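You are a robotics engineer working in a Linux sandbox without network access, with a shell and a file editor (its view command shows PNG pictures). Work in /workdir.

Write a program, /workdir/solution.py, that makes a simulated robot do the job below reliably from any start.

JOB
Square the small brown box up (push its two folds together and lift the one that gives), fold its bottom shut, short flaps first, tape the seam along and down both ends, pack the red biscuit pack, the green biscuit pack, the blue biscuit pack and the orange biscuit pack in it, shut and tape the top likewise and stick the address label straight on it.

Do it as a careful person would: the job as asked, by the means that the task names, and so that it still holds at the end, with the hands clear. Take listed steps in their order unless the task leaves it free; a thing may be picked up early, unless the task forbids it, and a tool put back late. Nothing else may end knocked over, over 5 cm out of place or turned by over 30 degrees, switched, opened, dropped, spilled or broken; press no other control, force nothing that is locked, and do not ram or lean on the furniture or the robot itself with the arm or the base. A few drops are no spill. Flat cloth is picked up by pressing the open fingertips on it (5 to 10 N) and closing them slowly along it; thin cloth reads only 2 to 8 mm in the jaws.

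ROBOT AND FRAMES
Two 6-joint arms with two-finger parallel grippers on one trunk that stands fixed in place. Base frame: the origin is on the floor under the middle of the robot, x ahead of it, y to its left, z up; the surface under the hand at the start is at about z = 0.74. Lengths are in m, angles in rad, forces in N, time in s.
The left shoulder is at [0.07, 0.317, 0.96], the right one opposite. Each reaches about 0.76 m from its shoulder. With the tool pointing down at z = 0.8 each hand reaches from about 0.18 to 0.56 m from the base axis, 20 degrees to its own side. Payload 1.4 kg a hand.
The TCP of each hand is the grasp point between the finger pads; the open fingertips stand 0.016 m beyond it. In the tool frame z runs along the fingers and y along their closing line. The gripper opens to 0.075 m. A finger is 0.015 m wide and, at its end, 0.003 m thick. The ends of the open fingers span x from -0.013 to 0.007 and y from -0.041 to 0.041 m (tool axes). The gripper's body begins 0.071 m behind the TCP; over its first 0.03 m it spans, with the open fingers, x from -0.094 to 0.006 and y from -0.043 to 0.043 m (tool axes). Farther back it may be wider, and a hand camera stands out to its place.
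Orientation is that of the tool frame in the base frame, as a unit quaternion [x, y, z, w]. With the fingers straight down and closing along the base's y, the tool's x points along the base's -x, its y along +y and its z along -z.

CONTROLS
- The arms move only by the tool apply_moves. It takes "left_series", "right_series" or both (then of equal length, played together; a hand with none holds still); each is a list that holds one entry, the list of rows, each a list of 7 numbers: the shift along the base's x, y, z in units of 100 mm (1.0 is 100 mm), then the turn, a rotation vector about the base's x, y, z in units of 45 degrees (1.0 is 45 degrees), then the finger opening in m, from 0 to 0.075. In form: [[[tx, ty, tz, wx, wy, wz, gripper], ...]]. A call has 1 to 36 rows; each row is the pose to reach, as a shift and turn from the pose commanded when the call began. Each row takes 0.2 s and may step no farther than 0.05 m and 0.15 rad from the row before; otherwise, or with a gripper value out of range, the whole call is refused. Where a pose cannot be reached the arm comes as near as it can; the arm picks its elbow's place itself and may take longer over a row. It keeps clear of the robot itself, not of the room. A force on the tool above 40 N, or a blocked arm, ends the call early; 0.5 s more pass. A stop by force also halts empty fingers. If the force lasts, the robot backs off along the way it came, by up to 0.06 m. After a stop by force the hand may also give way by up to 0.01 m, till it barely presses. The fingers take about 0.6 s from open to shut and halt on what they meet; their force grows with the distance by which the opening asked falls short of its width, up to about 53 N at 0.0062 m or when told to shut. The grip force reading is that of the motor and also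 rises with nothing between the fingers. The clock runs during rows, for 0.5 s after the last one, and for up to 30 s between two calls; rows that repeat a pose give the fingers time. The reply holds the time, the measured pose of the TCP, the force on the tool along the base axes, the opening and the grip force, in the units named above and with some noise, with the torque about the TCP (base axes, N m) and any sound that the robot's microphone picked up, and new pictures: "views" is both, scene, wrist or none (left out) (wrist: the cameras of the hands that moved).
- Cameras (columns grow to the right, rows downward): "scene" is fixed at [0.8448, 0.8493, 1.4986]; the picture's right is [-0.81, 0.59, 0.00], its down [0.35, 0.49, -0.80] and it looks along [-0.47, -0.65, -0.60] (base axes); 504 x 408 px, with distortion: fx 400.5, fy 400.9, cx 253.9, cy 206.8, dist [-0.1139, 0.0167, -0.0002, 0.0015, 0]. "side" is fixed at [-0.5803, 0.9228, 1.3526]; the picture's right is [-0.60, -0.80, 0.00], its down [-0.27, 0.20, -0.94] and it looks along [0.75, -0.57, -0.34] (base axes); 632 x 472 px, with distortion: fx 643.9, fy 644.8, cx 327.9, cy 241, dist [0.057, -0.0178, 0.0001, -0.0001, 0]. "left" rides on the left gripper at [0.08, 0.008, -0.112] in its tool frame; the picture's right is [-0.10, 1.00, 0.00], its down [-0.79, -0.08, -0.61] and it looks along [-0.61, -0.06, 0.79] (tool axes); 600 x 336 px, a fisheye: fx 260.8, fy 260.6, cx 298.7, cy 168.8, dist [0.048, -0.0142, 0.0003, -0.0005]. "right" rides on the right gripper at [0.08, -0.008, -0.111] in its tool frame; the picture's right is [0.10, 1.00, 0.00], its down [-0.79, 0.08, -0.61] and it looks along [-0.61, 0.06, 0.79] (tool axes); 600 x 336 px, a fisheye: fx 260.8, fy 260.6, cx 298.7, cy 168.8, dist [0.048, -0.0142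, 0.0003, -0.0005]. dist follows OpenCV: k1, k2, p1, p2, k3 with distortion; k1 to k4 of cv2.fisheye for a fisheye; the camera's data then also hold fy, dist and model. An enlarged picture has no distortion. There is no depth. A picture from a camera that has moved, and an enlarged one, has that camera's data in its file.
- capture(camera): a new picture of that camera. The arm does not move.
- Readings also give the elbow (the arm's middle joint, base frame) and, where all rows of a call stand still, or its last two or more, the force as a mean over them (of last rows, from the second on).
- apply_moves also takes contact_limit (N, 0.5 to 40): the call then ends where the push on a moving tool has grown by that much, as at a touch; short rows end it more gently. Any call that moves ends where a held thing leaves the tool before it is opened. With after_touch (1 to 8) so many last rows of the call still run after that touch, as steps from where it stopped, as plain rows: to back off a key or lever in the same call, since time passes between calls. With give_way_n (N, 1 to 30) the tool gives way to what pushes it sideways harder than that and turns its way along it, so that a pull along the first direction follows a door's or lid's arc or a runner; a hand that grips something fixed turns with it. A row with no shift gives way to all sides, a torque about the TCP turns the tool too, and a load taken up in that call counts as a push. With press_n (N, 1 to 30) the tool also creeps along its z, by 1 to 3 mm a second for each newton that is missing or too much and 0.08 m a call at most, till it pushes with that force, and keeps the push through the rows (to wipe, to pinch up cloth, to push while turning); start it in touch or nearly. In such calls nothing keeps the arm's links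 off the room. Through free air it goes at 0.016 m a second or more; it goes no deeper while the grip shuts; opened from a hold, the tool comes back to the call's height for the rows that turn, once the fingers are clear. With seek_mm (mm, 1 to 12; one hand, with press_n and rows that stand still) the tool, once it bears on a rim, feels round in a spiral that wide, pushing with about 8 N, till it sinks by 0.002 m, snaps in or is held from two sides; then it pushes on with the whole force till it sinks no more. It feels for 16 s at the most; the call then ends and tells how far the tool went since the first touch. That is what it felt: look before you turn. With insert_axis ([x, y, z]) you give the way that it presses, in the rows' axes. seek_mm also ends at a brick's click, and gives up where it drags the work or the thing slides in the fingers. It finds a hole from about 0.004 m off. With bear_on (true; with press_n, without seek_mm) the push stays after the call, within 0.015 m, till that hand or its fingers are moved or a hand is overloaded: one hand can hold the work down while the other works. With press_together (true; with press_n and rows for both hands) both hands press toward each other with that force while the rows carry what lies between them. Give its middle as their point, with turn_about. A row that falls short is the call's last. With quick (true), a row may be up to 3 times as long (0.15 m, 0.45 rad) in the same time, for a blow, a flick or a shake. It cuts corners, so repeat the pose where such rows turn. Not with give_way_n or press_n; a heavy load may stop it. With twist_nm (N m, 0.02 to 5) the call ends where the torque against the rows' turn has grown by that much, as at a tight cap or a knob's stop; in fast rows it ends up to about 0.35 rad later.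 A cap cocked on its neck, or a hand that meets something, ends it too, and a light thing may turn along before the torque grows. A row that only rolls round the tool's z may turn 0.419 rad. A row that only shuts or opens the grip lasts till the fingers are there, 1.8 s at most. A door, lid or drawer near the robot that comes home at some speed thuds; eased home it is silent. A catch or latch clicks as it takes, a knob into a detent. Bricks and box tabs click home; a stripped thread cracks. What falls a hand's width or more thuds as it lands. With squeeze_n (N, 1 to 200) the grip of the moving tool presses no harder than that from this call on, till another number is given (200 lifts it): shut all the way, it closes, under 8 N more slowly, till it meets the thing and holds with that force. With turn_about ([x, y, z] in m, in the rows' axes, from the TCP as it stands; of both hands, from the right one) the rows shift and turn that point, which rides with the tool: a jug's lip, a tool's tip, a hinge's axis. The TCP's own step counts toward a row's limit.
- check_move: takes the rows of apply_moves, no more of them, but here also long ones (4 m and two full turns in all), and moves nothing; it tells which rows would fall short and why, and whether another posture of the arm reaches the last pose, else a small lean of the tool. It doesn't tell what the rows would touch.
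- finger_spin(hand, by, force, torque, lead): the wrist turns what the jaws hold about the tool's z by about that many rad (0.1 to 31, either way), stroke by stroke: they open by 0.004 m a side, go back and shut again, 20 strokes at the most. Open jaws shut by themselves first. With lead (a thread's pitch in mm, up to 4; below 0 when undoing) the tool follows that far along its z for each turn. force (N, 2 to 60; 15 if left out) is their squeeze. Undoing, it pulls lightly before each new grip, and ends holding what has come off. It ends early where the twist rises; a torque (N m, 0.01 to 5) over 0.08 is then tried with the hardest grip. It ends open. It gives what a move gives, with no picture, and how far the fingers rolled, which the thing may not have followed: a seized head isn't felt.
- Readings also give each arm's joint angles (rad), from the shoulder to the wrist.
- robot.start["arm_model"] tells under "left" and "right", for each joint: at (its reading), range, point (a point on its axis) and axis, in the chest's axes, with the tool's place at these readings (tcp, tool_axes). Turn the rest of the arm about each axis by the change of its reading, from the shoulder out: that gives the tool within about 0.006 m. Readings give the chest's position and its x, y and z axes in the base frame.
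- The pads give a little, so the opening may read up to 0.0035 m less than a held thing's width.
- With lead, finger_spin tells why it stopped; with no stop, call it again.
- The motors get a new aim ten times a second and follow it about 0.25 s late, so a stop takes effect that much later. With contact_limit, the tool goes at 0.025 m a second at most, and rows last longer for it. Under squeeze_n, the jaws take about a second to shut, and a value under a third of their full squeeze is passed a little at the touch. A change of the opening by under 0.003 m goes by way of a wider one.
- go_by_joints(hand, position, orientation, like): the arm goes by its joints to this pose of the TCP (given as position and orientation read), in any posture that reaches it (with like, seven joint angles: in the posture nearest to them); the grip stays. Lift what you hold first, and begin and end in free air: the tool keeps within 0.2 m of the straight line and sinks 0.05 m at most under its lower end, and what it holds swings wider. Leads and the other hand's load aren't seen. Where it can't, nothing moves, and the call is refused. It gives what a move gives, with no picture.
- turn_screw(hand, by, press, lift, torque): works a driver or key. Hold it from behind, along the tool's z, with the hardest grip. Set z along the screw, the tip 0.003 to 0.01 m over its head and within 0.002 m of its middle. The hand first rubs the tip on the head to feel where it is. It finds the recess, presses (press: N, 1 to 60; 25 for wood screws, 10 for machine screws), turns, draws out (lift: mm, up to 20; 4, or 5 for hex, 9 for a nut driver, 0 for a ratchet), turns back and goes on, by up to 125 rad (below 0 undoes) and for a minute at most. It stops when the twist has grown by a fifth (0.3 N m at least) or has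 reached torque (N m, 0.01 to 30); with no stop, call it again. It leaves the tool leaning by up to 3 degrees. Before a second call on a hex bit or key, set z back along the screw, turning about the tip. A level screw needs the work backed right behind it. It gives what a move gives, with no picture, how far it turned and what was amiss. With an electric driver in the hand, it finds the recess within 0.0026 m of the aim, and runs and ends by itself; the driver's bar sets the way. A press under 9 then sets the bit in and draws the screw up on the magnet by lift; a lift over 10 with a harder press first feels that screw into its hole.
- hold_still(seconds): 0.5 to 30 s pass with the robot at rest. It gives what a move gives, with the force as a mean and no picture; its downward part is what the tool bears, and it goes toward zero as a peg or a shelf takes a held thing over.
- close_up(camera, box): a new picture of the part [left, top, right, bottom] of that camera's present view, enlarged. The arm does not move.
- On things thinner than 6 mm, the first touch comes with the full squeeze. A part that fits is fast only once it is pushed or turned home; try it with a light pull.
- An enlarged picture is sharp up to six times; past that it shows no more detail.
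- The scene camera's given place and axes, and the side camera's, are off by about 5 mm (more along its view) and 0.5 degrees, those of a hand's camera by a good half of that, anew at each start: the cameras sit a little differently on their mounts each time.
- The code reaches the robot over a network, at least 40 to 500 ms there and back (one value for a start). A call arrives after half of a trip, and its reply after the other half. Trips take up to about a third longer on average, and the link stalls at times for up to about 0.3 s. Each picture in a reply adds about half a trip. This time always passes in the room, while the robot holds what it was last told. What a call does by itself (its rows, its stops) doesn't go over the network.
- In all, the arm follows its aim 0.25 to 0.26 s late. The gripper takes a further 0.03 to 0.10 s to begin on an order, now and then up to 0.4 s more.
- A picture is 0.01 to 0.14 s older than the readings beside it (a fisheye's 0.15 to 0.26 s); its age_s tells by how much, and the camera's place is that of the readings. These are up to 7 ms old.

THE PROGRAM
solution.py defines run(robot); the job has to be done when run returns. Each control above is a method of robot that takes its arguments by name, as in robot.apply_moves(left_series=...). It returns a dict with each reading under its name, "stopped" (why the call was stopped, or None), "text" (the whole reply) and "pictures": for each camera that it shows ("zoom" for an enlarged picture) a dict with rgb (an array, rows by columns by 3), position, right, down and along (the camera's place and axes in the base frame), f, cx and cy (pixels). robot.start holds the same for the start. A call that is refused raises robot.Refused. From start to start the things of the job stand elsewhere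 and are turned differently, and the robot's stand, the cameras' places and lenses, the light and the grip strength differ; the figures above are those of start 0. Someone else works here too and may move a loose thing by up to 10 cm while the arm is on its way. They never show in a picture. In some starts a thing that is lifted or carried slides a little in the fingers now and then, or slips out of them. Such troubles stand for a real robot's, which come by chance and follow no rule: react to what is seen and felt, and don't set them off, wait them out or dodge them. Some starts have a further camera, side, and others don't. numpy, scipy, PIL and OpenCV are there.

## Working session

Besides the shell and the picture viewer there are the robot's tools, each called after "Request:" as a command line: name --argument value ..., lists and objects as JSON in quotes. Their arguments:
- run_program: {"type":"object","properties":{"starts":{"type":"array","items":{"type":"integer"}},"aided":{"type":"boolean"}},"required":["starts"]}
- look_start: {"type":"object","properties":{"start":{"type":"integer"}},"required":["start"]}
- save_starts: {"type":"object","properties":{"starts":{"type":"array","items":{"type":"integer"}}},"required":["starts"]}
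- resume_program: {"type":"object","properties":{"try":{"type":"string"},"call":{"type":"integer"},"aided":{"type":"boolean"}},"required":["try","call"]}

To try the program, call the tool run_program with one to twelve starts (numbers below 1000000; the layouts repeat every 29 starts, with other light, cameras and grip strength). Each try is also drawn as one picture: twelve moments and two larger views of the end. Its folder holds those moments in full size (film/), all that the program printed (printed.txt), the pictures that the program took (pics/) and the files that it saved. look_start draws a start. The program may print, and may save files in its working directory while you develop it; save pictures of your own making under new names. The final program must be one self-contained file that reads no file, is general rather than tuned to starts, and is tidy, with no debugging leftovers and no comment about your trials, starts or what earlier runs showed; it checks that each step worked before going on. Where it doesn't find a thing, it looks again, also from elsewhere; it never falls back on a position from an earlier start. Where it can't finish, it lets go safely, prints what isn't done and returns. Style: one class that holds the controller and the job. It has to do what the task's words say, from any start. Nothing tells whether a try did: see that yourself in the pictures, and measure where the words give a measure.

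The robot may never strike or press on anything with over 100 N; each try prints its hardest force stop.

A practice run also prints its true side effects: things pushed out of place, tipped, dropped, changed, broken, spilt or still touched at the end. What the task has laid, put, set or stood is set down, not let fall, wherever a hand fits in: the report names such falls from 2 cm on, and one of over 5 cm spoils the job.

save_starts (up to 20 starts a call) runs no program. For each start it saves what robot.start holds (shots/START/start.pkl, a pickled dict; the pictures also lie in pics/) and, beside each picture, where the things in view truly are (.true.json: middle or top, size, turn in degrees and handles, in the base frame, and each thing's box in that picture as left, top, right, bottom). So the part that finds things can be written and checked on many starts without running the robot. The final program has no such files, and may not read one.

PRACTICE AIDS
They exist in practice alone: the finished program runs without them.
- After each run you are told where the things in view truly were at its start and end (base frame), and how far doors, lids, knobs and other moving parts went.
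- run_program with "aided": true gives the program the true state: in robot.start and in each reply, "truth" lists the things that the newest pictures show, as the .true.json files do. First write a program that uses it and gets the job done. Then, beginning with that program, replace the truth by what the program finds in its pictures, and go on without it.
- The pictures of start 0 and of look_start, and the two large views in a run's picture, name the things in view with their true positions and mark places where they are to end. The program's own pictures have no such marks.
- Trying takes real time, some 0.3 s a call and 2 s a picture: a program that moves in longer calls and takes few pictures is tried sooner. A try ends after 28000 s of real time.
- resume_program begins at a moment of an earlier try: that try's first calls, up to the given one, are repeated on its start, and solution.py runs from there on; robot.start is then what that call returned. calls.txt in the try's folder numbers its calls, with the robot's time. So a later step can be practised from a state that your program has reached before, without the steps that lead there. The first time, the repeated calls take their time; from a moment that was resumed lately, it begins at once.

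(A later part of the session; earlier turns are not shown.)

```bash
cd /workdir && cat src/20_vision.py src/25_shapes.py src/30_fit.py src/35_find.py
```

```text
    # ------------------------------------------------------------------ cameras

    def picture(self, name, point=None, radius=0.15):
        """A picture of that camera, or an enlarged one of what lies within radius of point."""
        if point is None:
            shot = self.call("capture", camera=name)["pictures"][name]
        else:
            lens = self.lenses[name]
            middle = self.project(lens, self.frame_of(lens), point)
            half = lens["f"] * radius / norm(point - lens["position"]) * np.array([1.2, 1.0])
            size = np.array(lens["rgb"].shape[1::-1])
            low = np.clip(middle - half, 0, size - 40)
            box = np.r_[low, np.clip(middle + half, low + 40, size)]
            shot = self.call("close_up", camera=name, box=box.astype(int).tolist())["pictures"]["zoom"]
        shot = dict(shot, name=name, joints={arm.name: self.joints(arm) for arm in self.arms},
                    widths={arm.name: self.width(arm) for arm in self.arms})
        for arm in self.arms:
            if arm.name == name:
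                p, axes = self.forward(arm, self.joints(arm))[:2]
                place, frame = self.frame_of(shot)
                shot["mount"] = axes.T @ (place - p), axes.T @ frame
        return shot

    @staticmethod
    def frame_of(shot):
        return np.array(shot["position"]), np.column_stack([shot["right"], shot["down"], shot["along"]])

    def camera(self, shot, known=None):
        """Where the camera truly stood, by what is known of its errors."""
        known, name = known or self.known, shot["name"]
        error = known[name]
        if name in self.fixed:
            place, frame = self.frame_of(shot)
            return place + self.frame_of(self.lenses[name])[1] @ error[:3], rot(error[3:]) @ frame
        p, axes = self.forward(getattr(self, name), shot["joints"][name], known)[:2]
        return p + axes @ (shot["mount"][0] + error[:3]), axes @ rot(error[3:]) @ shot["mount"][1]

    @staticmethod
    def project(shot, camera, points):
        x, y, z = np.moveaxis((points - camera[0]) @ camera[1], -1, 0)
        k = shot.get("dist")
        if shot.get("model") == "fisheye":
            r = np.hypot(x, y) + 1e-12
            t = np.minimum(np.arctan2(r, z), 1.7)
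            scale = t * (1 + k[0] * t ** 2 + k[1] * t ** 4 + k[2] * t ** 6 + k[3] * t ** 8) / r
            x, y = x * scale, y * scale
        else:
            x, y = x / np.maximum(z, 0.01), y / np.maximum(z, 0.01)
            if shot.get("model") == "radial":
                r2 = np.minimum(x * x + y * y, 1.5)
                scale = 1 + k[0] * r2 + k[1] * r2 ** 2 + k[4] * r2 ** 3
                x, y = (x * scale + 2 * k[2] * x * y + k[3] * (r2 + 2 * x * x),
                        y * scale + 2 * k[3] * x * y + k[2] * (r2 + 2 * y * y))
        return np.stack([shot["f"] * x + shot["cx"], shot.get("fy", shot["f"]) * y + shot["cy"]], -1)

    # ------------------------------------------------------------------ shapes

    def expect(self, name, middle, yaw=0.0, stance=np.eye(3), spread=ON_TABLE, more=(), more_spread=()):
        """Say where a thing should be. Its unknowns: middle, yaw, two tilts, then those of its shape."""
        self.things[name] = stance
        self.assume(name, [*middle, yaw, 0, 0, *more], [*spread, *more_spread])

    def placed(self, name, known=None):
        """The middle and the axes of a thing."""
        values = (known or self.known)[name]
        return values[:3], rz(values[3]) @ ry(values[4]) @ rx(values[5]) @ self.things[name]

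    def solids(self, name, known):
        """A thing as prisms (middle, axes, size). A size is a diameter, two sides or corners, then a height."""
        middle, axes = self.placed(name, known)
        if name == "box":
            parts = self.panels(*known[name][6:])
        else:
            parts = [(np.array(part[0]), np.eye(3), part[1]) for part in self.shapes[name]]
        return [(middle + axes @ place, axes @ turn, size) for place, turn, size in parts]

    def panels(self, rack, *flaps):
        """Walls and flaps (far, left, near, right; upper ones first). The seam runs along y."""
        panels = []
        across = rz(rack) @ EX
        for i, (place, along) in enumerate([(0.075 * across, EY), (0.11 * EY, -across),
                                            (-0.075 * across, -EY), (-0.11 * EY, across)]):
            axes = np.column_stack([np.cross(along, UP), along, UP])
            place = place + self.CARD / 2 * axes[:, 0]
            length, height = (0.15, 0.0445) if i % 2 else (0.22, 0.048)
            panels.append((place, axes, (self.CARD, length, 2 * height)))
            for end, angle in ((1, flaps[i]), (-1, flaps[i + 4])):
                turned = axes @ ry(-end * angle)
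                panels.append((place + end * (height * UP + self.FLAP / 2 * turned[:, 2]), turned,
                               (self.CARD, length - self.SLOT, self.FLAP)))
        return panels

    @staticmethod
    @lru_cache(None)
    def prism(size):
        """A solid's edge points with points a little farther along, and its faces' normals and distances."""
        *plan, height = size
        if len(plan) == 1:
            angles = np.linspace(0, 360, int(plan[0] * 500), endpoint=False)
            plan = np.c_[cos(angles), sin(angles)] * plan / 2
        elif len(plan) == 2:
            plan = np.array([(-1, -1), (1, -1), (1, 1), (-1, 1)]) * plan / 2
        corners, half = np.pad(plan, ((0, 0), (0, 1))), height / 2 * UP
        sides = np.roll(corners, -1, 0) - corners
        lines = [(corner + end, side) for corner, side in zip(corners, sides) for end in (-half, half)]
        lines += [(corner - half, 2 * half) for corner in corners if len(corners) < 8]
        points = [[start + (i + 0.5 + ahead) / count * line for ahead in (0, 0.01)]
                  for start, line in lines for count in [round(norm(line) / 0.008)] for i in range(count)]
        normals = unit(np.cross(sides, UP))
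        return (np.array(points).swapaxes(0, 1), np.vstack([normals, UP, -UP]),
                np.r_[(normals * corners).sum(1), height / 2, height / 2])

    def outline(self, solids):
        return np.concatenate([middle + self.prism(size)[0] @ axes.T for middle, axes, size in solids], 1)

    def room(self, balls, but):
        """How far the balls stay from all things but that one."""
        gaps = [((balls[:, :3] - middle) @ axes @ self.prism(size)[1].T - self.prism(size)[2]).max(1) - balls[:, 3]
                for name in self.things if name != but for middle, axes, size in self.solids(name, self.known)]
        return np.min(gaps)

    def in_sight(self, name, eye, alone=False):
        """Which of a thing's edge points no solid hides from the eye."""
        solids = self.solids(name, self.known)
        points = self.outline(solids)[0]
        owner = np.concatenate([np.full(self.prism(solid[2])[0].shape[1], i) for i, solid in enumerate(solids)])
        others = [solid for other in self.things if other != name and name != "label" and not alone
                  for solid in self.solids(other, self.known)]
        seen = np.ones(len(points), bool)
        if name == "box":  # a shut seam shows no edge
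            x, _, z = ((points - self.placed(name)[0]) @ self.placed(name)[1]).T
            seen = (np.abs(x) > 0.012) | (np.where(z > 0, *self.known[name][[7, 11]]) < 86)
        for i, (middle, axes, size) in enumerate(solids + others):
            grow = np.where((owner == i) | (i >= len(solids)), -0.0002, 0.0005)[:, None]
            _, normals, distances = self.prism(size)
            rates = unit(eye - points) @ axes @ normals.T + 1e-9
            meets = (distances + grow - (points - middle) @ axes @ normals.T) / rates
            seen &= np.where(rates < 0, meets, 0).max(1, initial=0) >= np.where(rates > 0, meets, np.inf).min(1)
        return seen

    # ------------------------------------------------------------------ fitting shapes to pictures

    def edges(self, shot, blur=0):
        """Edge strength in eight directions; blurred, it is taken relative to its surroundings."""
        work = shot.setdefault("work", {})
        if not work:
            image = cv2.GaussianBlur(np.log(shot["rgb"].astype(np.float32) + 20), (0, 0), 0.9)
            gx, gy = (cv2.Sobel(image, cv2.CV_32F, *order) / 8 for order in ((1, 0), (0, 1)))
            maps = np.array([norm(gx * float(cos(a)) + gy * float(sin(a))) for a in np.arange(8) * 22.5])
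            level = 0.012 + 2 * np.median(maps[:, ::4, ::4])
            maps = np.maximum(maps - 0.6 * np.roll(maps, 4, 0), 0)
            work["clear"] = self.clear(shot)
            work[0] = maps / (maps + level) * work["clear"]
        if blur not in work:
            def smooth(image, sigma):
                return cv2.GaussianBlur(image, (0, 0), sigma)

            share = smooth(work["clear"], 2 * blur + 3) + 1e-3
            work[blur] = np.array([smooth(m - work["clear"] * smooth(m, 2 * blur + 3) / share, blur) for m in work[0]])
        return work[blur]

    def clear(self, shot):
        """1 where neither an arm nor the picture's rim is in the way."""
        height, width = shot["rgb"].shape[:2]
        mask = np.pad(np.ones((height - 4, width - 4), np.float32), 2)
        if shot.get("model") == "fisheye":
            rows, columns = np.ogrid[:height, :width]
            mask *= np.hypot(columns - shot["cx"], rows - shot["cy"]) < 290
        eye, axes = camera = self.camera(shot)
        for arm in self.arms:
            own = arm.name == shot["name"]
            balls = self.body(arm, shot["joints"][arm.name], shot["widths"][arm.name])
            balls = balls[(balls[:, :3] - eye) @ axes[:, 2] > 0.055]
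            radii = shot["f"] * (balls[:, 3] + (0.002 if own else 0.005)) / norm(balls[:, :3] - eye)
            for middle, radius in zip(self.project(shot, camera, balls[:, :3]), radii):
                cv2.circle(mask, tuple(np.clip(middle, -5000, 5000).astype(int).tolist()), int(radius + 2), 0, -1)
        return mask

    def pixels(self, shot, chosen, known):
        """Where the chosen edge points of each thing fall in the picture."""
        points = [self.outline(self.solids(name, known))[:, seen] for name, seen in chosen.items()]
        return self.project(shot, self.camera(shot, known), np.concatenate(points, 1))

    def linear(self, shot, names, keys):
        """Visible edge points: pixel, normal, direction, and the pixel's change with each unknown."""
        eye = self.camera(shot)[0]
        chosen = {name: self.in_sight(name, eye) for name in names}
        here, ahead = self.pixels(shot, chosen, self.known)
        owner = np.repeat(names, [seen.sum() for seen in chosen.values()])
        slopes = []
        for key in keys:
            for step in np.eye(len(self.known[key])) * 1e-5:
                slope, known = np.zeros_like(here), {**self.known, key: self.known[key] + step}
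                if key in chosen:
                    slope[owner == key] = self.pixels(shot, {key: chosen[key]}, known)[0] - here[owner == key]
                elif key.startswith(shot["name"]):
                    slope = self.pixels(shot, chosen, known)[0] - here
                slopes.append(slope / 1e-5)
        normal = unit(ahead - here)[:, ::-1] * [1, -1]
        keep = ((here > -30) & (here < np.array(shot["rgb"].shape[1::-1]) + 30)).all(1)
        return SimpleNamespace(shot=shot, pixel=here[keep], normal=normal[keep],
                               direction=np.round(heading(normal[keep].T) / 22.5).astype(int) % 8,
                               slope=np.stack(slopes, -1)[keep])

    def score(self, shot, blur, direction, pixel):
        maps = self.edges(shot, blur)
        x, y = (np.clip(pixel[..., i] + 0.5, 0, maps.shape[2 - i] - 1).astype(int) for i in (0, 1))
        return maps[direction, y, x].sum(-1)

    def search(self, views, root):
        """Draw guesses from the doubt, and narrow down on those whose edges match best."""
        slopes = np.concatenate([np.einsum("ni,nik->nk", view.normal, view.slope) for view in views]) @ root
        sizes, modes = np.linalg.svd(slopes / np.sqrt(len(slopes)), full_matrices=False)[1:]
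        modes = modes[:max(1, (sizes > 0.4).sum())]
        moves = [(view.slope[::2] @ root @ modes.T).reshape(-1, len(modes)).T.astype(np.float32) for view in views]
        results = []
        for _ in range(3):
            mean, doubt = np.zeros(len(modes)), np.eye(len(modes))
            for blur in [b for b in (6, 6, 4, 4, 4, 2.5, 2.5, 2.5) if b < norm(sizes)] + [1.5] * 3 + [0.8] * 3:
                guesses = self.random.multivariate_normal(mean, doubt, 500).astype(np.float32)
                scores = sum(self.score(view.shot, blur, view.direction[::2],
                                        view.pixel[::2] + (guesses @ move).reshape(500, -1, 2))
                             for view, move in zip(views, moves)) - 0.3 / blur * (guesses ** 2).sum(1)
                best = guesses[np.argsort(-scores)[:30]]
                mean, doubt = best.mean(0), 1.1 * np.cov(best.T).reshape(doubt.shape) + 0.15 * doubt
            results.append((scores.max(), mean @ modes))
        return max(results, key=lambda result: result[0])[1]

    def misses(self, view, shift, reach):
        """How far along its normal each point is from the nearest edge, and how strong that is."""
        steps = np.arange(-reach, reach + 0.1, 0.25)
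        at = (view.pixel + shift)[:, None] + steps[:, None] * view.normal[:, None]
        profile = map_coordinates(self.edges(view.shot), [view.direction[:, None] + 0 * steps, at[..., 1], at[..., 0]],
                                  order=1)
        profile = cv2.GaussianBlur(profile, (9, 1), 2, borderType=cv2.BORDER_REPLICATE)
        inner = profile[:, 1:-1]
        peaks = np.where((inner >= profile[:, :-2]) & (inner > profile[:, 2:]), inner, 0)
        best = np.argmax(peaks * np.exp(-0.5 * (steps[1:-1] / (0.6 * reach)) ** 2), 1)
        return steps[1:-1][best], peaks[np.arange(len(best)), best]

    def fit(self, shots, names, least=0.0):
        """Update what is known by the things' edges in the pictures. Gives the share of edges found."""
        keys = list(names) + [key for key in self.known if key.startswith(tuple(shot["name"] for shot in shots))]
        slots = np.concatenate([self.slots[key] for key in keys])
        root = np.linalg.cholesky(self.doubt[np.ix_(slots, slots)] + 1e-12 * np.eye(len(slots)))
        spread = np.linalg.solve(root, self.doubt[slots]).T
        before, z = self.known, np.zeros(len(slots))
        for reaches in ((), (4, 4, 3), (3, 2.5, 2.5)):
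            views = [view for view in (self.linear(shot, names, keys) for shot in shots) if len(view.pixel) > 2]
            if sum(len(view.pixel) for view in views) < 10:
                self.known = before
                return 0.0
            step = np.zeros(len(z)) if reaches else self.search(views, root)
            slopes = np.concatenate([np.einsum("ni,nik->nk", view.normal, view.slope) for view in views]) @ root
            for reach in reaches:
                miss, strength = np.concatenate([self.misses(view, view.slope @ root @ step, reach) for view in views], 1)
                weight = np.clip(2 * strength - 0.3, 0, 1) / (1 + (2.5 * miss / reach) ** 2) / self.NOISE ** 2
                sure = np.eye(len(z)) + slopes.T @ (weight[:, None] * slopes)
                step += np.linalg.solve(sure, slopes.T @ (weight * miss) - z - step)
            z += step
            self.known = {key: value + spread[self.slots[key]] @ z for key, value in before.items()}
        clear = np.concatenate([map_coordinates(view.shot["work"]["clear"], view.pixel.T[::-1], order=0)
                                for view in views])
        share = ((strength > 0.25) & (np.abs(miss) < 1.6)).sum() / (clear.sum() + 8)
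        if share < least:
            self.known = before
        else:
            self.doubt = self.doubt - spread @ (np.eye(len(z)) - np.linalg.inv(sure)) @ spread.T
        return share

    # ------------------------------------------------------------------ finding things

    def tint(self, shot, name):
        """How strongly each pixel has the colour of that pack."""
        hue, leeway = self.PACKS[name]
        hsv = cv2.cvtColor(shot["rgb"].astype(np.float32), cv2.COLOR_RGB2HSV)
        tint = cv2.blur(hsv[..., 1] * hsv[..., 2] * np.exp(-(wrap(hsv[..., 0] - hue) / leeway) ** 2), (9, 9))
        return tint / max(np.percentile(tint, 99.7), 20)

    def scan(self, shots, name, radius, turn):
        """The best few places and yaws for a thing within radius and turn of where it is expected."""
        start, found = self.known[name], []
        steps = np.arange(-radius, radius + 1e-6, 0.005)
        shifts = np.stack(np.meshgrid(steps, steps, [0]), -1).reshape(-1, 1, 3)
        tints = [self.tint(shot, name) if name in self.PACKS else None for shot in shots]
        reach = norm(self.outline(self.solids(name, self.known))[0] - start[:3]).max()
        for yaw in start[3] + np.linspace(-turn, turn, 1 + 2 * int(turn * DEG * reach / 0.008)):
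            self.known[name] = np.r_[start[:3], yaw, start[4:]]
            scores = 0
            for shot, tint in zip(shots, tints):
                camera = self.camera(shot)
                points = self.outline(self.solids(name, self.known))[:, self.in_sight(name, camera[0], alone=True)]
                points = points[:, self.random.permutation(points.shape[1])[:140]]
                here, ahead = self.project(shot, camera, points)
                direction = np.round(heading((ahead - here).T) / 22.5 + 4).astype(int) % 8
                blur = max(1.5, round(0.0025 * shot["f"] / norm(start[:3] - camera[0])))
                pixel = self.project(shot, camera, points[0] + shifts)
                scores = scores + self.score(shot, blur, direction, pixel) / len(here)
                if tint is not None:
                    inside = (pixel + pixel.mean(1, keepdims=True)) / 2
                    scores += 0.3 * map_coordinates(tint, inside[:, :20].T[::-1], order=0).mean(0)
            found += [(scores[i], np.r_[start[:3] + shifts[i, 0], yaw, start[4:]]) for i in np.argsort(-scores)[:6]]
        self.known[name], best = start, []
        found.sort(key=lambda item: -item[0])
        twins = [self.known[other] for other in self.things if other != name and {name, other} <= set(self.PACKS)]
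        found = [item for item in found if all(norm(item[1][:3] - twin[:3]) > 0.03 for twin in twins)]
        for score, values in found:
            if score >= 0.75 * found[0][0] and all(
                    norm(values[:2] - other[:2]) > 0.012 or abs(wrap(values[3] - other[3])) > 10 for other in best):
                best.append(values)
        return best[:4]

    def find(self, shots, name, radius=0.0, turn=0.0):
        """Fit a thing where it is expected and, if that is poor, search round about. Gives the share of edges found."""
        known, doubt = self.known, self.doubt
        results = [] if turn > 45 else [(self.fit(shots, [name]), self.known, self.doubt)]
        if radius and not (results and results[0][0] > 0.78):
            spread = np.sqrt(np.diag(doubt))[self.slots[name]]
            spread[[0, 1, 3]] = 0.004, 0.004, 2
            self.known = dict(known)
            for values in self.scan(shots, name, radius, turn):
                self.known, self.doubt = dict(known), doubt.copy()
                self.assume(name, values, spread)
                results.append((self.fit(shots, [name]) - 0.02 * len(results), self.known, self.doubt))
        share, self.known, self.doubt = max(results + [(self.SURE, known, doubt)], key=lambda result: result[0])
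        return share if share > self.SURE else 0.0

    def choose(self, shots, name, guesses, radius, turn):
        """Find a thing that may be in several states; each guess sets one up. Gives the one that fits best, or None."""
        known, doubt = self.known, self.doubt
        results = [(0.01, None, known, doubt, dict(self.things), dict(self.shapes))]
        for i, guess in enumerate(guesses):
            self.known, self.doubt = dict(known), doubt.copy()
            guess()
            share = self.find(shots, name, radius, turn)
            results.append((share, i, self.known, self.doubt, dict(self.things), dict(self.shapes)))
        _, best, self.known, self.doubt, self.things, self.shapes = max(results, key=lambda result: result[0])
        return best

    def shots(self, cameras, point=None, radius=0.2):
        """Pictures of the resting robot's cameras, those of the fixed ones enlarged round point."""
        self.call("hold_still", seconds=0.5)
        for arm in self.arms:
            self.assume(arm.name + " play", np.zeros(6), self.PLAY)
        return [self.picture(name, point if name in self.fixed else None, radius) for name in cameras]

    def glance(self, name, cameras=("scene", "left", "right"), radius=0.0):
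        """Look for a thing from where the hands are."""
        points = self.outline(self.solids(name, self.known))[0]
        middle = (points.min(0) + points.max(0)) / 2
        shots = self.shots(cameras, middle, norm(points - middle).max() + 0.03 + radius / 2)
        return self.find(shots, name, radius, 30)

    def see(self, name, cameras=("scene", "left", "right")):
        """Look for a thing that may have been moved, if need be with the hands out of the way."""
        if not (self.glance(name, cameras, 0.12) or self.glance(name, sorted({*self.fixed, *cameras}), 0.12)):
            self.stand_back()
            if not self.glance(name, (*self.fixed, "left", "right"), 0.16):
                raise RuntimeError(f"cannot find the {name}")

    def come_to(self, name, cameras, move):
        """Move up to a thing and look at it again, until it is where it was thought to be."""
        for _ in range(4):
            values = self.known[name]
            self.assume(name, values, self.LOOSE if name in self.PACKS else self.ON_TABLE + (1,) * (len(values) - 6))
            move()
            aims = [arm.aim for arm in self.arms]
            self.see(name, cameras)
            change = self.known[name] - values
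            if norm(change[:2]) < 0.015 and abs(change[3]) < 8 and all(
                    arm.aim is aimed for arm, aimed in zip(self.arms, aims)):
                return
        raise RuntimeError(f"the {name} does not stay in its place")

    # ------------------------------------------------------------------ holding things

    def grasped(self, arm, name, weight, centre=ZERO):
        """Note the tool's pose in the frame of the thing that it holds."""
        (p, axes), (middle, frame) = self.pose(arm), self.placed(name)
        arm.holds, arm.grasp = name, (frame.T @ (p - middle), frame.T @ axes)
        arm.load = weight, arm.grasp[1].T @ (centre - arm.grasp[0])

    @staticmethod
    def carrying(arm, place, frame, point=ZERO):
        """The tool pose that puts that point of the held thing at place."""
        return place + frame @ (arm.grasp[0] - point), frame @ arm.grasp[1]

    def carried(self, arm, point=ZERO):
        """Where that point of the held thing is, and the thing's axes."""
        p, axes = self.pose(arm)
        frame = axes @ arm.grasp[1].T
        return p + frame @ (point - arm.grasp[0]), frame

    def check_grasp(self, arm, name, cameras):
        """See how the thing sits in the fingers now. Gives whether it was seen."""
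        weight, centre = arm.load[0], arm.grasp[0] + arm.grasp[1] @ arm.load[1]
        if self.width(arm) < 0.01:
            raise RuntimeError(f"the {name} is not in the hand")
        for scale, more in ((1, ()), (3, self.fixed)):
            middle, frame = self.carried(arm)
            self.expect(name, middle, 0, frame, scale * np.array(self.IN_HAND))
            if self.glance(name, sorted({*cameras, *more})):
                self.grasped(arm, name, weight, centre)
                return True
        return False

    def close_on(self, arm, name, low, high, squeeze):
        """Lower the open hand round a thing and shut it, unless a finger lands on it."""
        p, axes = self.carrying(arm, *self.placed(name))
        opening = arm.aim[2]
        self.go(arm, (p + 0.03 * UP, axes), (p,), step=0.012, hold=1)
        if self.pose(arm)[0][2] < p[2] + 0.008:
            self.go(arm, (None, None, 0), hold=5, squeeze_n=squeeze)
            if low < self.width(arm) < high:
                return
            self.go(arm, (None, None, opening), hold=2)
        self.go(arm, self.easy(arm, p + 0.07 * UP, axes))
        raise RuntimeError(f"missed the {name}")

    def let_go(self, arm, opening):
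        arm.load, arm.lever = None, ZERO
        self.go(arm, (), hold=1)
        self.go(arm, (None, None, opening), hold=2)
```

```bash
cd /workdir && cat src/40_start.py src/50_box.py
```

```text
    # ------------------------------------------------------------------ getting ready

    @staticmethod
    def aside(arm):
        """The pose in which a hand hides the least from the fixed cameras."""
        return ((np.array([0.09, 0.58, 0.99]), aim(86, 12)) if arm.side > 0 else
                (np.array([0.25, -0.33, 1.02]), aim(-8, 15)))

    def park(self):
        for arm in self.arms:
            self.sync(arm, *self.aside(arm))

    def watch(self, arm):
        """The pose from which a hand's camera overlooks the middle of the table."""
        return np.array([0.28, 0.26 * arm.side, 1.0]), aim(-35 * arm.side, 25)

    def stand_back(self, arms=None):
        """Lift the hands clear and take them to their watching poses."""
        for arm in arms or self.arms:
            p, axes = arm.aim[:2]
            back = p - 0.03 * axes[:, 2]
            high = back * FLAT + max(back[2], 0.96) * UP
            self.go(arm, (back, None, None, ZERO), self.easy(arm, high, axes))
        for arm in arms or self.arms:
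            self.swing(arm, *self.watch(arm))
            self.sync(arm, *self.watch(arm))

    def expect_box(self, at, yaw, lying=0, rack=0.0, upper=(0, 0, 0, 0), lower=0, loose=(3, 3, 3, 3), doubt=1.0):
        """The box stands on its lower flaps, or lies with its upper end towards (-1) or away from (1) the robot."""
        height = self.CARD + 0.075 * cos(rack) if lying else 0.05 if lower else 0.048 + self.FLAP
        flat = abs(rack) > 80
        spread = np.array([0.008, 0.008, 0.001, 3, 0.4, 0.4]) * [doubt, doubt, 1, doubt, 1, 1]
        self.expect("box", [*at[:2], self.TABLE + height], yaw, ry(90 * lying), spread, [rack, *upper] + [lower] * 4,
                    [0.5] * 9 if flat else [1.5 if lower or min(upper) > 80 else 7, *loose] + [1.5] * 4)

    def review(self, *states):
        """Look for the box anew, in any of these states. Gives the number of the one that it is in."""
        at, yaw = self.known["box"][:3], self.known["box"][3]
        guesses = [partial(self.expect_box, at, yaw, **state) for state in states]
        best = self.choose(self.shots((*self.fixed, "left", "right"), at, 0.28), "box", guesses, 0.14, 40)
        if best is None:
            raise RuntimeError("cannot find the box")
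        self.take_frame()
        return best

    def has_become(self, before, after):
        return self.review(self.STATES[before], self.STATES[after]) == 1

    def search_table(self, name, area, radius, turn):
        """Find a thing for the first time, near the pictures' area or else with all cameras."""
        if self.find(area, name, radius, turn):
            return
        for arm in self.arms:
            self.sync(arm, *self.watch(arm))
        found = self.find(self.shots((*self.fixed, "left", "right"), self.known[name][:3], 0.35), name, 1.5 * radius, turn)
        self.park()
        if not found:
            raise RuntimeError(f"cannot find the {name}")

    def survey(self):
        """Find everything on the table."""
        self.park()
        area = self.shots(["scene"], np.array([0.48, -0.35, 0.78]), 0.26)
        self.expect("gun", (0.39, -0.3, 0.777), 5)
        self.search_table("gun", area, 0.16, 46)
        x, y = self.known["gun"][:2]
        self.expect("feeder", (x + 0.14, y - 0.135, 0.823))
        self.search_table("feeder", area, 0.12, 46)
        middle, frame = self.placed("feeder")
        self.expect("tape board", (middle + frame @ [-0.045, 0.08, 0]) * FLAT + 0.744 * UP, heading(frame[:, 0]))
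        self.search_table("tape board", area, 0.03, 8)
        area = self.shots(["scene"], np.array([0.47, 0.06, 0.75]), 0.27)
        self.expect_box((0.47, 0.06), 0, -1, -88)
        self.search_table("box", area, 0.14, 180)
        area = self.shots(["scene"], np.array([0.47, 0.46, 0.77]), 0.24)
        for name in self.PACKS:
            self.expect(name, (0.47, 0.46, 0.767))
            self.search_table(name, area, 0.2, 90)
        self.expect("pack board", [*np.mean([self.known[name][:2] for name in self.PACKS], 0), 0.744])
        self.search_table("pack board", area, 0.05, 90)

    def calibrate(self):
        """Look at the things from several postures, which tells the errors of arms and cameras."""
        self.survey()
        for arm in self.arms:
            good = 0
            for q in self.CALIBRATION:
                self.swing(arm, *self.forward(arm, np.array(q) * DEG, self.known)[:2])
                good += self.fit(self.shots([arm.name]), list(self.things), self.SURE) > self.SURE
            self.swing(arm, *self.watch(arm))
            if good < 3:
                raise RuntimeError(f"cannot calibrate the {arm.name} arm")
        right = self.outline(self.solids("tape board", self.known))[0][:, 1].max()
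        left = self.outline(self.solids("pack board", self.known))[0][:, 1].min()
        self.corridor = right, left
        self.spot = np.array([0.43, max(min(0.03, left - 0.2), right + 0.16), 0])
        self.taping_yaw = 60 + 100 * max(0, self.spot[1] - 0.03)

    # ------------------------------------------------------------------ squaring and turning the box

    def drag(self, top, shift, turn, tilt, forward, depth, push, skew=0.0):
        """Move the box over the table with a fingertip of each hand on its top."""
        def way(arm, share, height, force=0):
            spoke = rz(skew + turn * (share - 0.5)) @ EY * 0.088 * arm.side
            axes = rz(turn * (share - 0.5) * (0.5 if forward else 1)) @ inward(arm, tilt, forward)
            along = unit(shift + np.cross(turn * DEG * UP, spoke))
            return *by_tip(axes, top + share * shift + spoke + height * UP), 0, force * (push[0] * along - push[1] * UP)

        self.both(lambda arm: way(arm, 0, 0.04))
        self.both(lambda arm: way(arm, 0, -depth), step=0.012)
        self.both(lambda arm: [way(arm, share, -depth, 1) for share in np.linspace(0, 1, 7)], step=0.012, turn=2.9)
        self.both(lambda arm: way(arm, 1, 0.05))

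    def slide(self):
        """Bring the flat blank between the boards, with the fold that gives to the right."""
        right, left = self.corridor
        goal = np.array([self.known["tape board"][0] - 0.1,
                         right + 0.186 + np.clip((left - right - 0.372) / 2 + 0.005, 0.04, 0.055), 0])
        for _ in range(10):
            self.come_to("box", ("scene", "left", "right"), lambda: self.both(lambda arm: (
                *by_tip(inward(arm, 15), self.known["box"][:3] + [-0.03, 0.11 * arm.side, 0.09]), 0)))
            middle, yaw = self.known["box"][:3] * FLAT, wrap(self.known["box"][3])
            if abs(yaw) < 4 and norm(goal - middle) < 0.012:
                return
            turn = -np.clip(yaw, -50, 50)
            shift = goal - middle + EY * (abs(yaw + turn) > 10) * ((left + right) / 2 - goal[1])
            self.drag(middle + 0.752 * UP, shift, turn, 15, 0, 0.008, (3, 1))
            self.expect_box(middle + shift, yaw + turn, -1, -88)
        raise RuntimeError("the blank does not slide into place")

    def square(self):
        """Push the folds together, lift the one that gives, and fold it past square so that it stays there."""
        self.slide()
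        left, right, yaw = self.left, self.right, self.known["box"][3]
        frame = rz(yaw)
        out, middle = -frame[:, 1], self.known["box"][:3] * FLAT + self.TABLE * UP
        stop, stop_axes = by_tip(frame @ inward(left, 25), middle - 0.199 * out)
        cradle, axes = by_tip(frame @ inward(right, 15), middle + 0.196 * out + 0.011 * UP, -0.0075)
        self.move((stop + 0.05 * UP, stop_axes, 0), (cradle + 0.05 * UP, axes, 0.015))
        self.move([(stop + 0.015 * UP,), (stop - 0.008 * UP,)], [(cradle + 0.015 * UP,), (cradle - 0.016 * UP,)],
                  step=0.008)
        self.go(right, (right.aim[0] - 0.03 * out,), step=0.008)
        for arm, force in ((left, 3 * out - 5 * UP), (right, -5 * out - 3 * UP)):
            arm.aim = (self.pose(arm)[0], *arm.aim[1:3], force)
            arm.course = self.inverse(arm, *arm.aim[:2])[0]
        self.move((None, None, None, 10 * out - 6 * UP), (None, None, None, -10 * out - 3 * UP), hold=1)
        stop, pivot = self.pose(left)[0], self.pose(right)[0] - 0.15 * out - 0.005 * UP
        self.go(right, (right.aim[0] + 0.025 * UP, None, None, -10 * out), step=0.006)
        for force in (15, 19, 22, 25, 28):
            self.move((None, None, None, force * out - 6 * UP), (None, None, None, -force * out), hold=1)
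            if self.opened((stop + pivot + 0.15 * out) / 2, yaw):
                break
        else:
            self.move((None, None, None, 8 * out - 6 * UP), (pivot + 0.15 * out, None, None, -8 * out), step=0.006)
            raise RuntimeError("the fold does not give")

        def fold(angle, force):
            tilt = np.interp(angle, [20, 88, 150], [15, 40, 50])
            return pivot + 0.15 * (cos(angle) * out + sin(angle) * UP), frame @ inward(right, tilt), None, force

        steps = [(20, 10, 0), (30, 6, 0), (45, 3.5, 0.5), (60, 2.5, 1.5), (75, 2, 3), (88, 2, 4)]
        self.move([(None, None, None, min(push, 4) * out - 4 * UP) for _, push, _ in steps],
                  [fold(angle, -push * out - down * UP) for angle, push, down in steps], step=0.01)
        # The wall leans far out in the next fold, so the tube is first pushed away from the packs.
        shift = 0.06 * out
        self.go(left, (stop + 0.008 * UP, None, None, 3 * out), step=0.004)
        self.move((stop + 0.008 * UP + shift,), (right.aim[0] + shift, None, None, -2 * out - 3 * UP), step=0.008)
        stop, pivot = stop + shift, pivot + shift
        self.go(left, (stop + 0.03 * UP - 0.008 * out, None, None, ZERO), (stop - 0.03 * out + 0.1 * UP,),
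                (stop - 0.17 * out + 0.17 * UP,), step=0.015)
        over = 148
        self.go(right, *[fold(angle, -(over - angle) / 30 * (out + UP) - 2.5 * UP) for angle in np.linspace(88, over, 8)],
                step=0.012, hold=2)
        self.go(right, *[fold(angle, -2 * UP) for angle in np.linspace(over, 88, 8)], step=0.012)
        top = right.aim[0]
        self.go(right, (top + 0.02 * UP + 0.01 * out, None, None, ZERO), (top + 0.04 * UP + 0.08 * out,), step=0.012)
        self.expect_box(pivot - 0.11 * out, yaw, -1, -6)
        self.see("box")
        if abs(self.known["box"][6]) > 26:
            raise RuntimeError("the box does not stay square")

    def opened(self, middle, yaw):
        """Whether the pushed blank's layers have parted."""
        self.expect("box", [*middle[:2], 0.758], yaw, ry(-90), (0.004, 0.004, 0.004, 1, 1, 2),
                    [-84] + [0] * 8, [4] + [0.5] * 8)
        return self.glance("box") and self.known["box"][6] > -83

    def tip(self, lying, x, ahead, low=0.0, skew=0.0, **state):
        """Pinch both ends off centre and lift, so that the side facing the robot turns up."""
        def way(arm, point, yaw, forward, gap, force=0.0, lift=0.0):
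            axes = rz(arm.side * max(arm.side * yaw, -3)) @ inward(arm, 55, forward)
            out = arm.side * rz(yaw)[:, 1]
            point = point - arm.side * skew * rz(yaw) @ ry((50 - forward) * 90 / 55) @ UP
            return *by_tip(axes, point + (0.1135 + gap) * out, -0.003 * arm.side), 0, lift * UP - force * out

        def pinch():
            return self.known["box"][:3] - ahead * rz(self.known["box"][3])[:, 0] - low * UP, self.known["box"][3]

        self.come_to("box", ("scene", "left", "right"), lambda: self.both(
            lambda arm: way(arm, pinch()[0] + 0.1 * UP, pinch()[1], 20, 0.05)))
        (start, yaw), middle, rack = pinch(), *self.known["box"][[2, 6]]
        self.expect_box((x + low, self.spot[1]), 0, lying, rack / 2, **state)
        end = np.array([x, self.spot[1], self.known["box"][2] + ahead])
        height = self.TABLE + np.hypot(end[2] - self.TABLE, middle - self.TABLE) + 0.015
        up = (start + rz(yaw)[:, 0] * (x - start[0])) * FLAT + height * UP
        self.both(lambda arm: way(arm, start, yaw, 50, 0.025), hold=2)
        self.both(lambda arm: [way(arm, start, yaw, 50, -0.003, force) for force in (0, 3)], step=0.006)
        self.both(lambda arm: [way(arm, start + (up - start) * [share, share, sin(90 * share)], yaw, 50 - 55 * share,
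                                   -0.003, 3, 0.5) for share in (0.25, 0.5, 0.75, 1)], step=0.01, hold=2)
        self.both(lambda arm: [way(arm, up + share * (end - up) * FLAT, yaw * (1 - share), -5, -0.003, 3, 0.5)
                               for share in (0.33, 0.67, 1)], step=0.008, turn=2.3, hold=2)
        self.both(lambda arm: [way(arm, end, 0, -5, gap, force) for gap, force in ((-0.003, 3), (-0.003, 0), (0.04, 0))],
                  step=0.008)
        self.see("box")

    def stand_up(self):
        """Stand the lying tube on its top flaps. The right hand pinches higher, which keeps the tube square."""
        for _ in range(3):
            middle, (yaw, _, _, rack) = self.known["box"][:3], self.known["box"][3:7]
            shift = np.clip(middle, [0.33, self.spot[1] - 0.08, 0], [0.46, self.spot[1] + 0.1, 1]) - middle
            if abs(yaw) < 10 and norm(shift) < 0.01:
                break
            top = middle + (0.075 * cos(rack) + self.CARD) * UP + 0.075 * sin(rack) * rz(yaw)[:, 1]
            self.drag(top, 1.2 * shift, -1.2 * yaw, 25, 20, 0.002, (1, 1.5))
            self.expect_box(middle + shift, 0, -1, rack, doubt=2.5)
            self.see("box")
        self.tip(0, 0.43, 0.03, skew=0.009)

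    def swivel(self, middle, yaw, shift, turn):
        """Turn the filled box by pushing its long walls at opposite ends."""
        def way(arm, share, gap, up=0.0, force=0.0):
            frame = rz(yaw + share * turn)
            tip = middle + share * shift + arm.side * frame @ [0.081 + gap, 0.08 * np.sign(turn), 0] + (0.02 + up) * UP
            axes = rz((yaw + share * turn - 90) / 2) @ inward(arm, 32, 20)
            return *by_tip(axes, tip), 0, -force * arm.side * frame[:, 0]

        self.both(lambda arm: way(arm, 0, 0.02, 0.08))
        self.both(lambda arm: [way(arm, 0, 0.02), way(arm, 0, 0)], step=0.015)
        self.both(lambda arm: [way(arm, share, 0, 0, 1.5) for share in np.linspace(0, 1, 5)], step=0.008, hold=1)
        self.both(lambda arm: [way(arm, 1, 0.02), way(arm, 1, 0.02, 0.1)])

    def turn_box(self, goal):
        """Turn the shut box on the table to that yaw."""
        for _ in range(5):
            middle, yaw = self.known["box"][:3], self.known["box"][3]
            shift = (self.spot - middle) * FLAT
            if abs(goal - yaw) < 7 and norm(shift) < (0.06 if self.lower else 0.03):
                return
            if self.lower:
                self.swivel(middle, yaw, shift, goal - yaw)
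            else:
                turn = np.clip(1.2 * (goal - yaw) + 6 * np.sign(goal - yaw), -70, 70)
                self.drag(middle + 0.05 * UP, shift, turn, 25, 20, 0.002, (1, 1.5), max(0, yaw + turn / 2 - 35))
            self.see_flaps([89] * 4, [1] * 4, True, middle + 0.8 * shift, yaw + 0.85 * np.clip(goal - yaw, -60, 60), 2.5)
        raise RuntimeError("the box does not turn")

    def lay_down(self):
        self.turn_box(0)
        self.tip(1, 0.43, 0.055, 0.015, upper=[90] * 4, loose=[1] * 4)

    def set_upright(self):
        self.tip(0, 0.4, 0.05, lower=90)
        self.swing(self.right, *self.watch(self.right))
```

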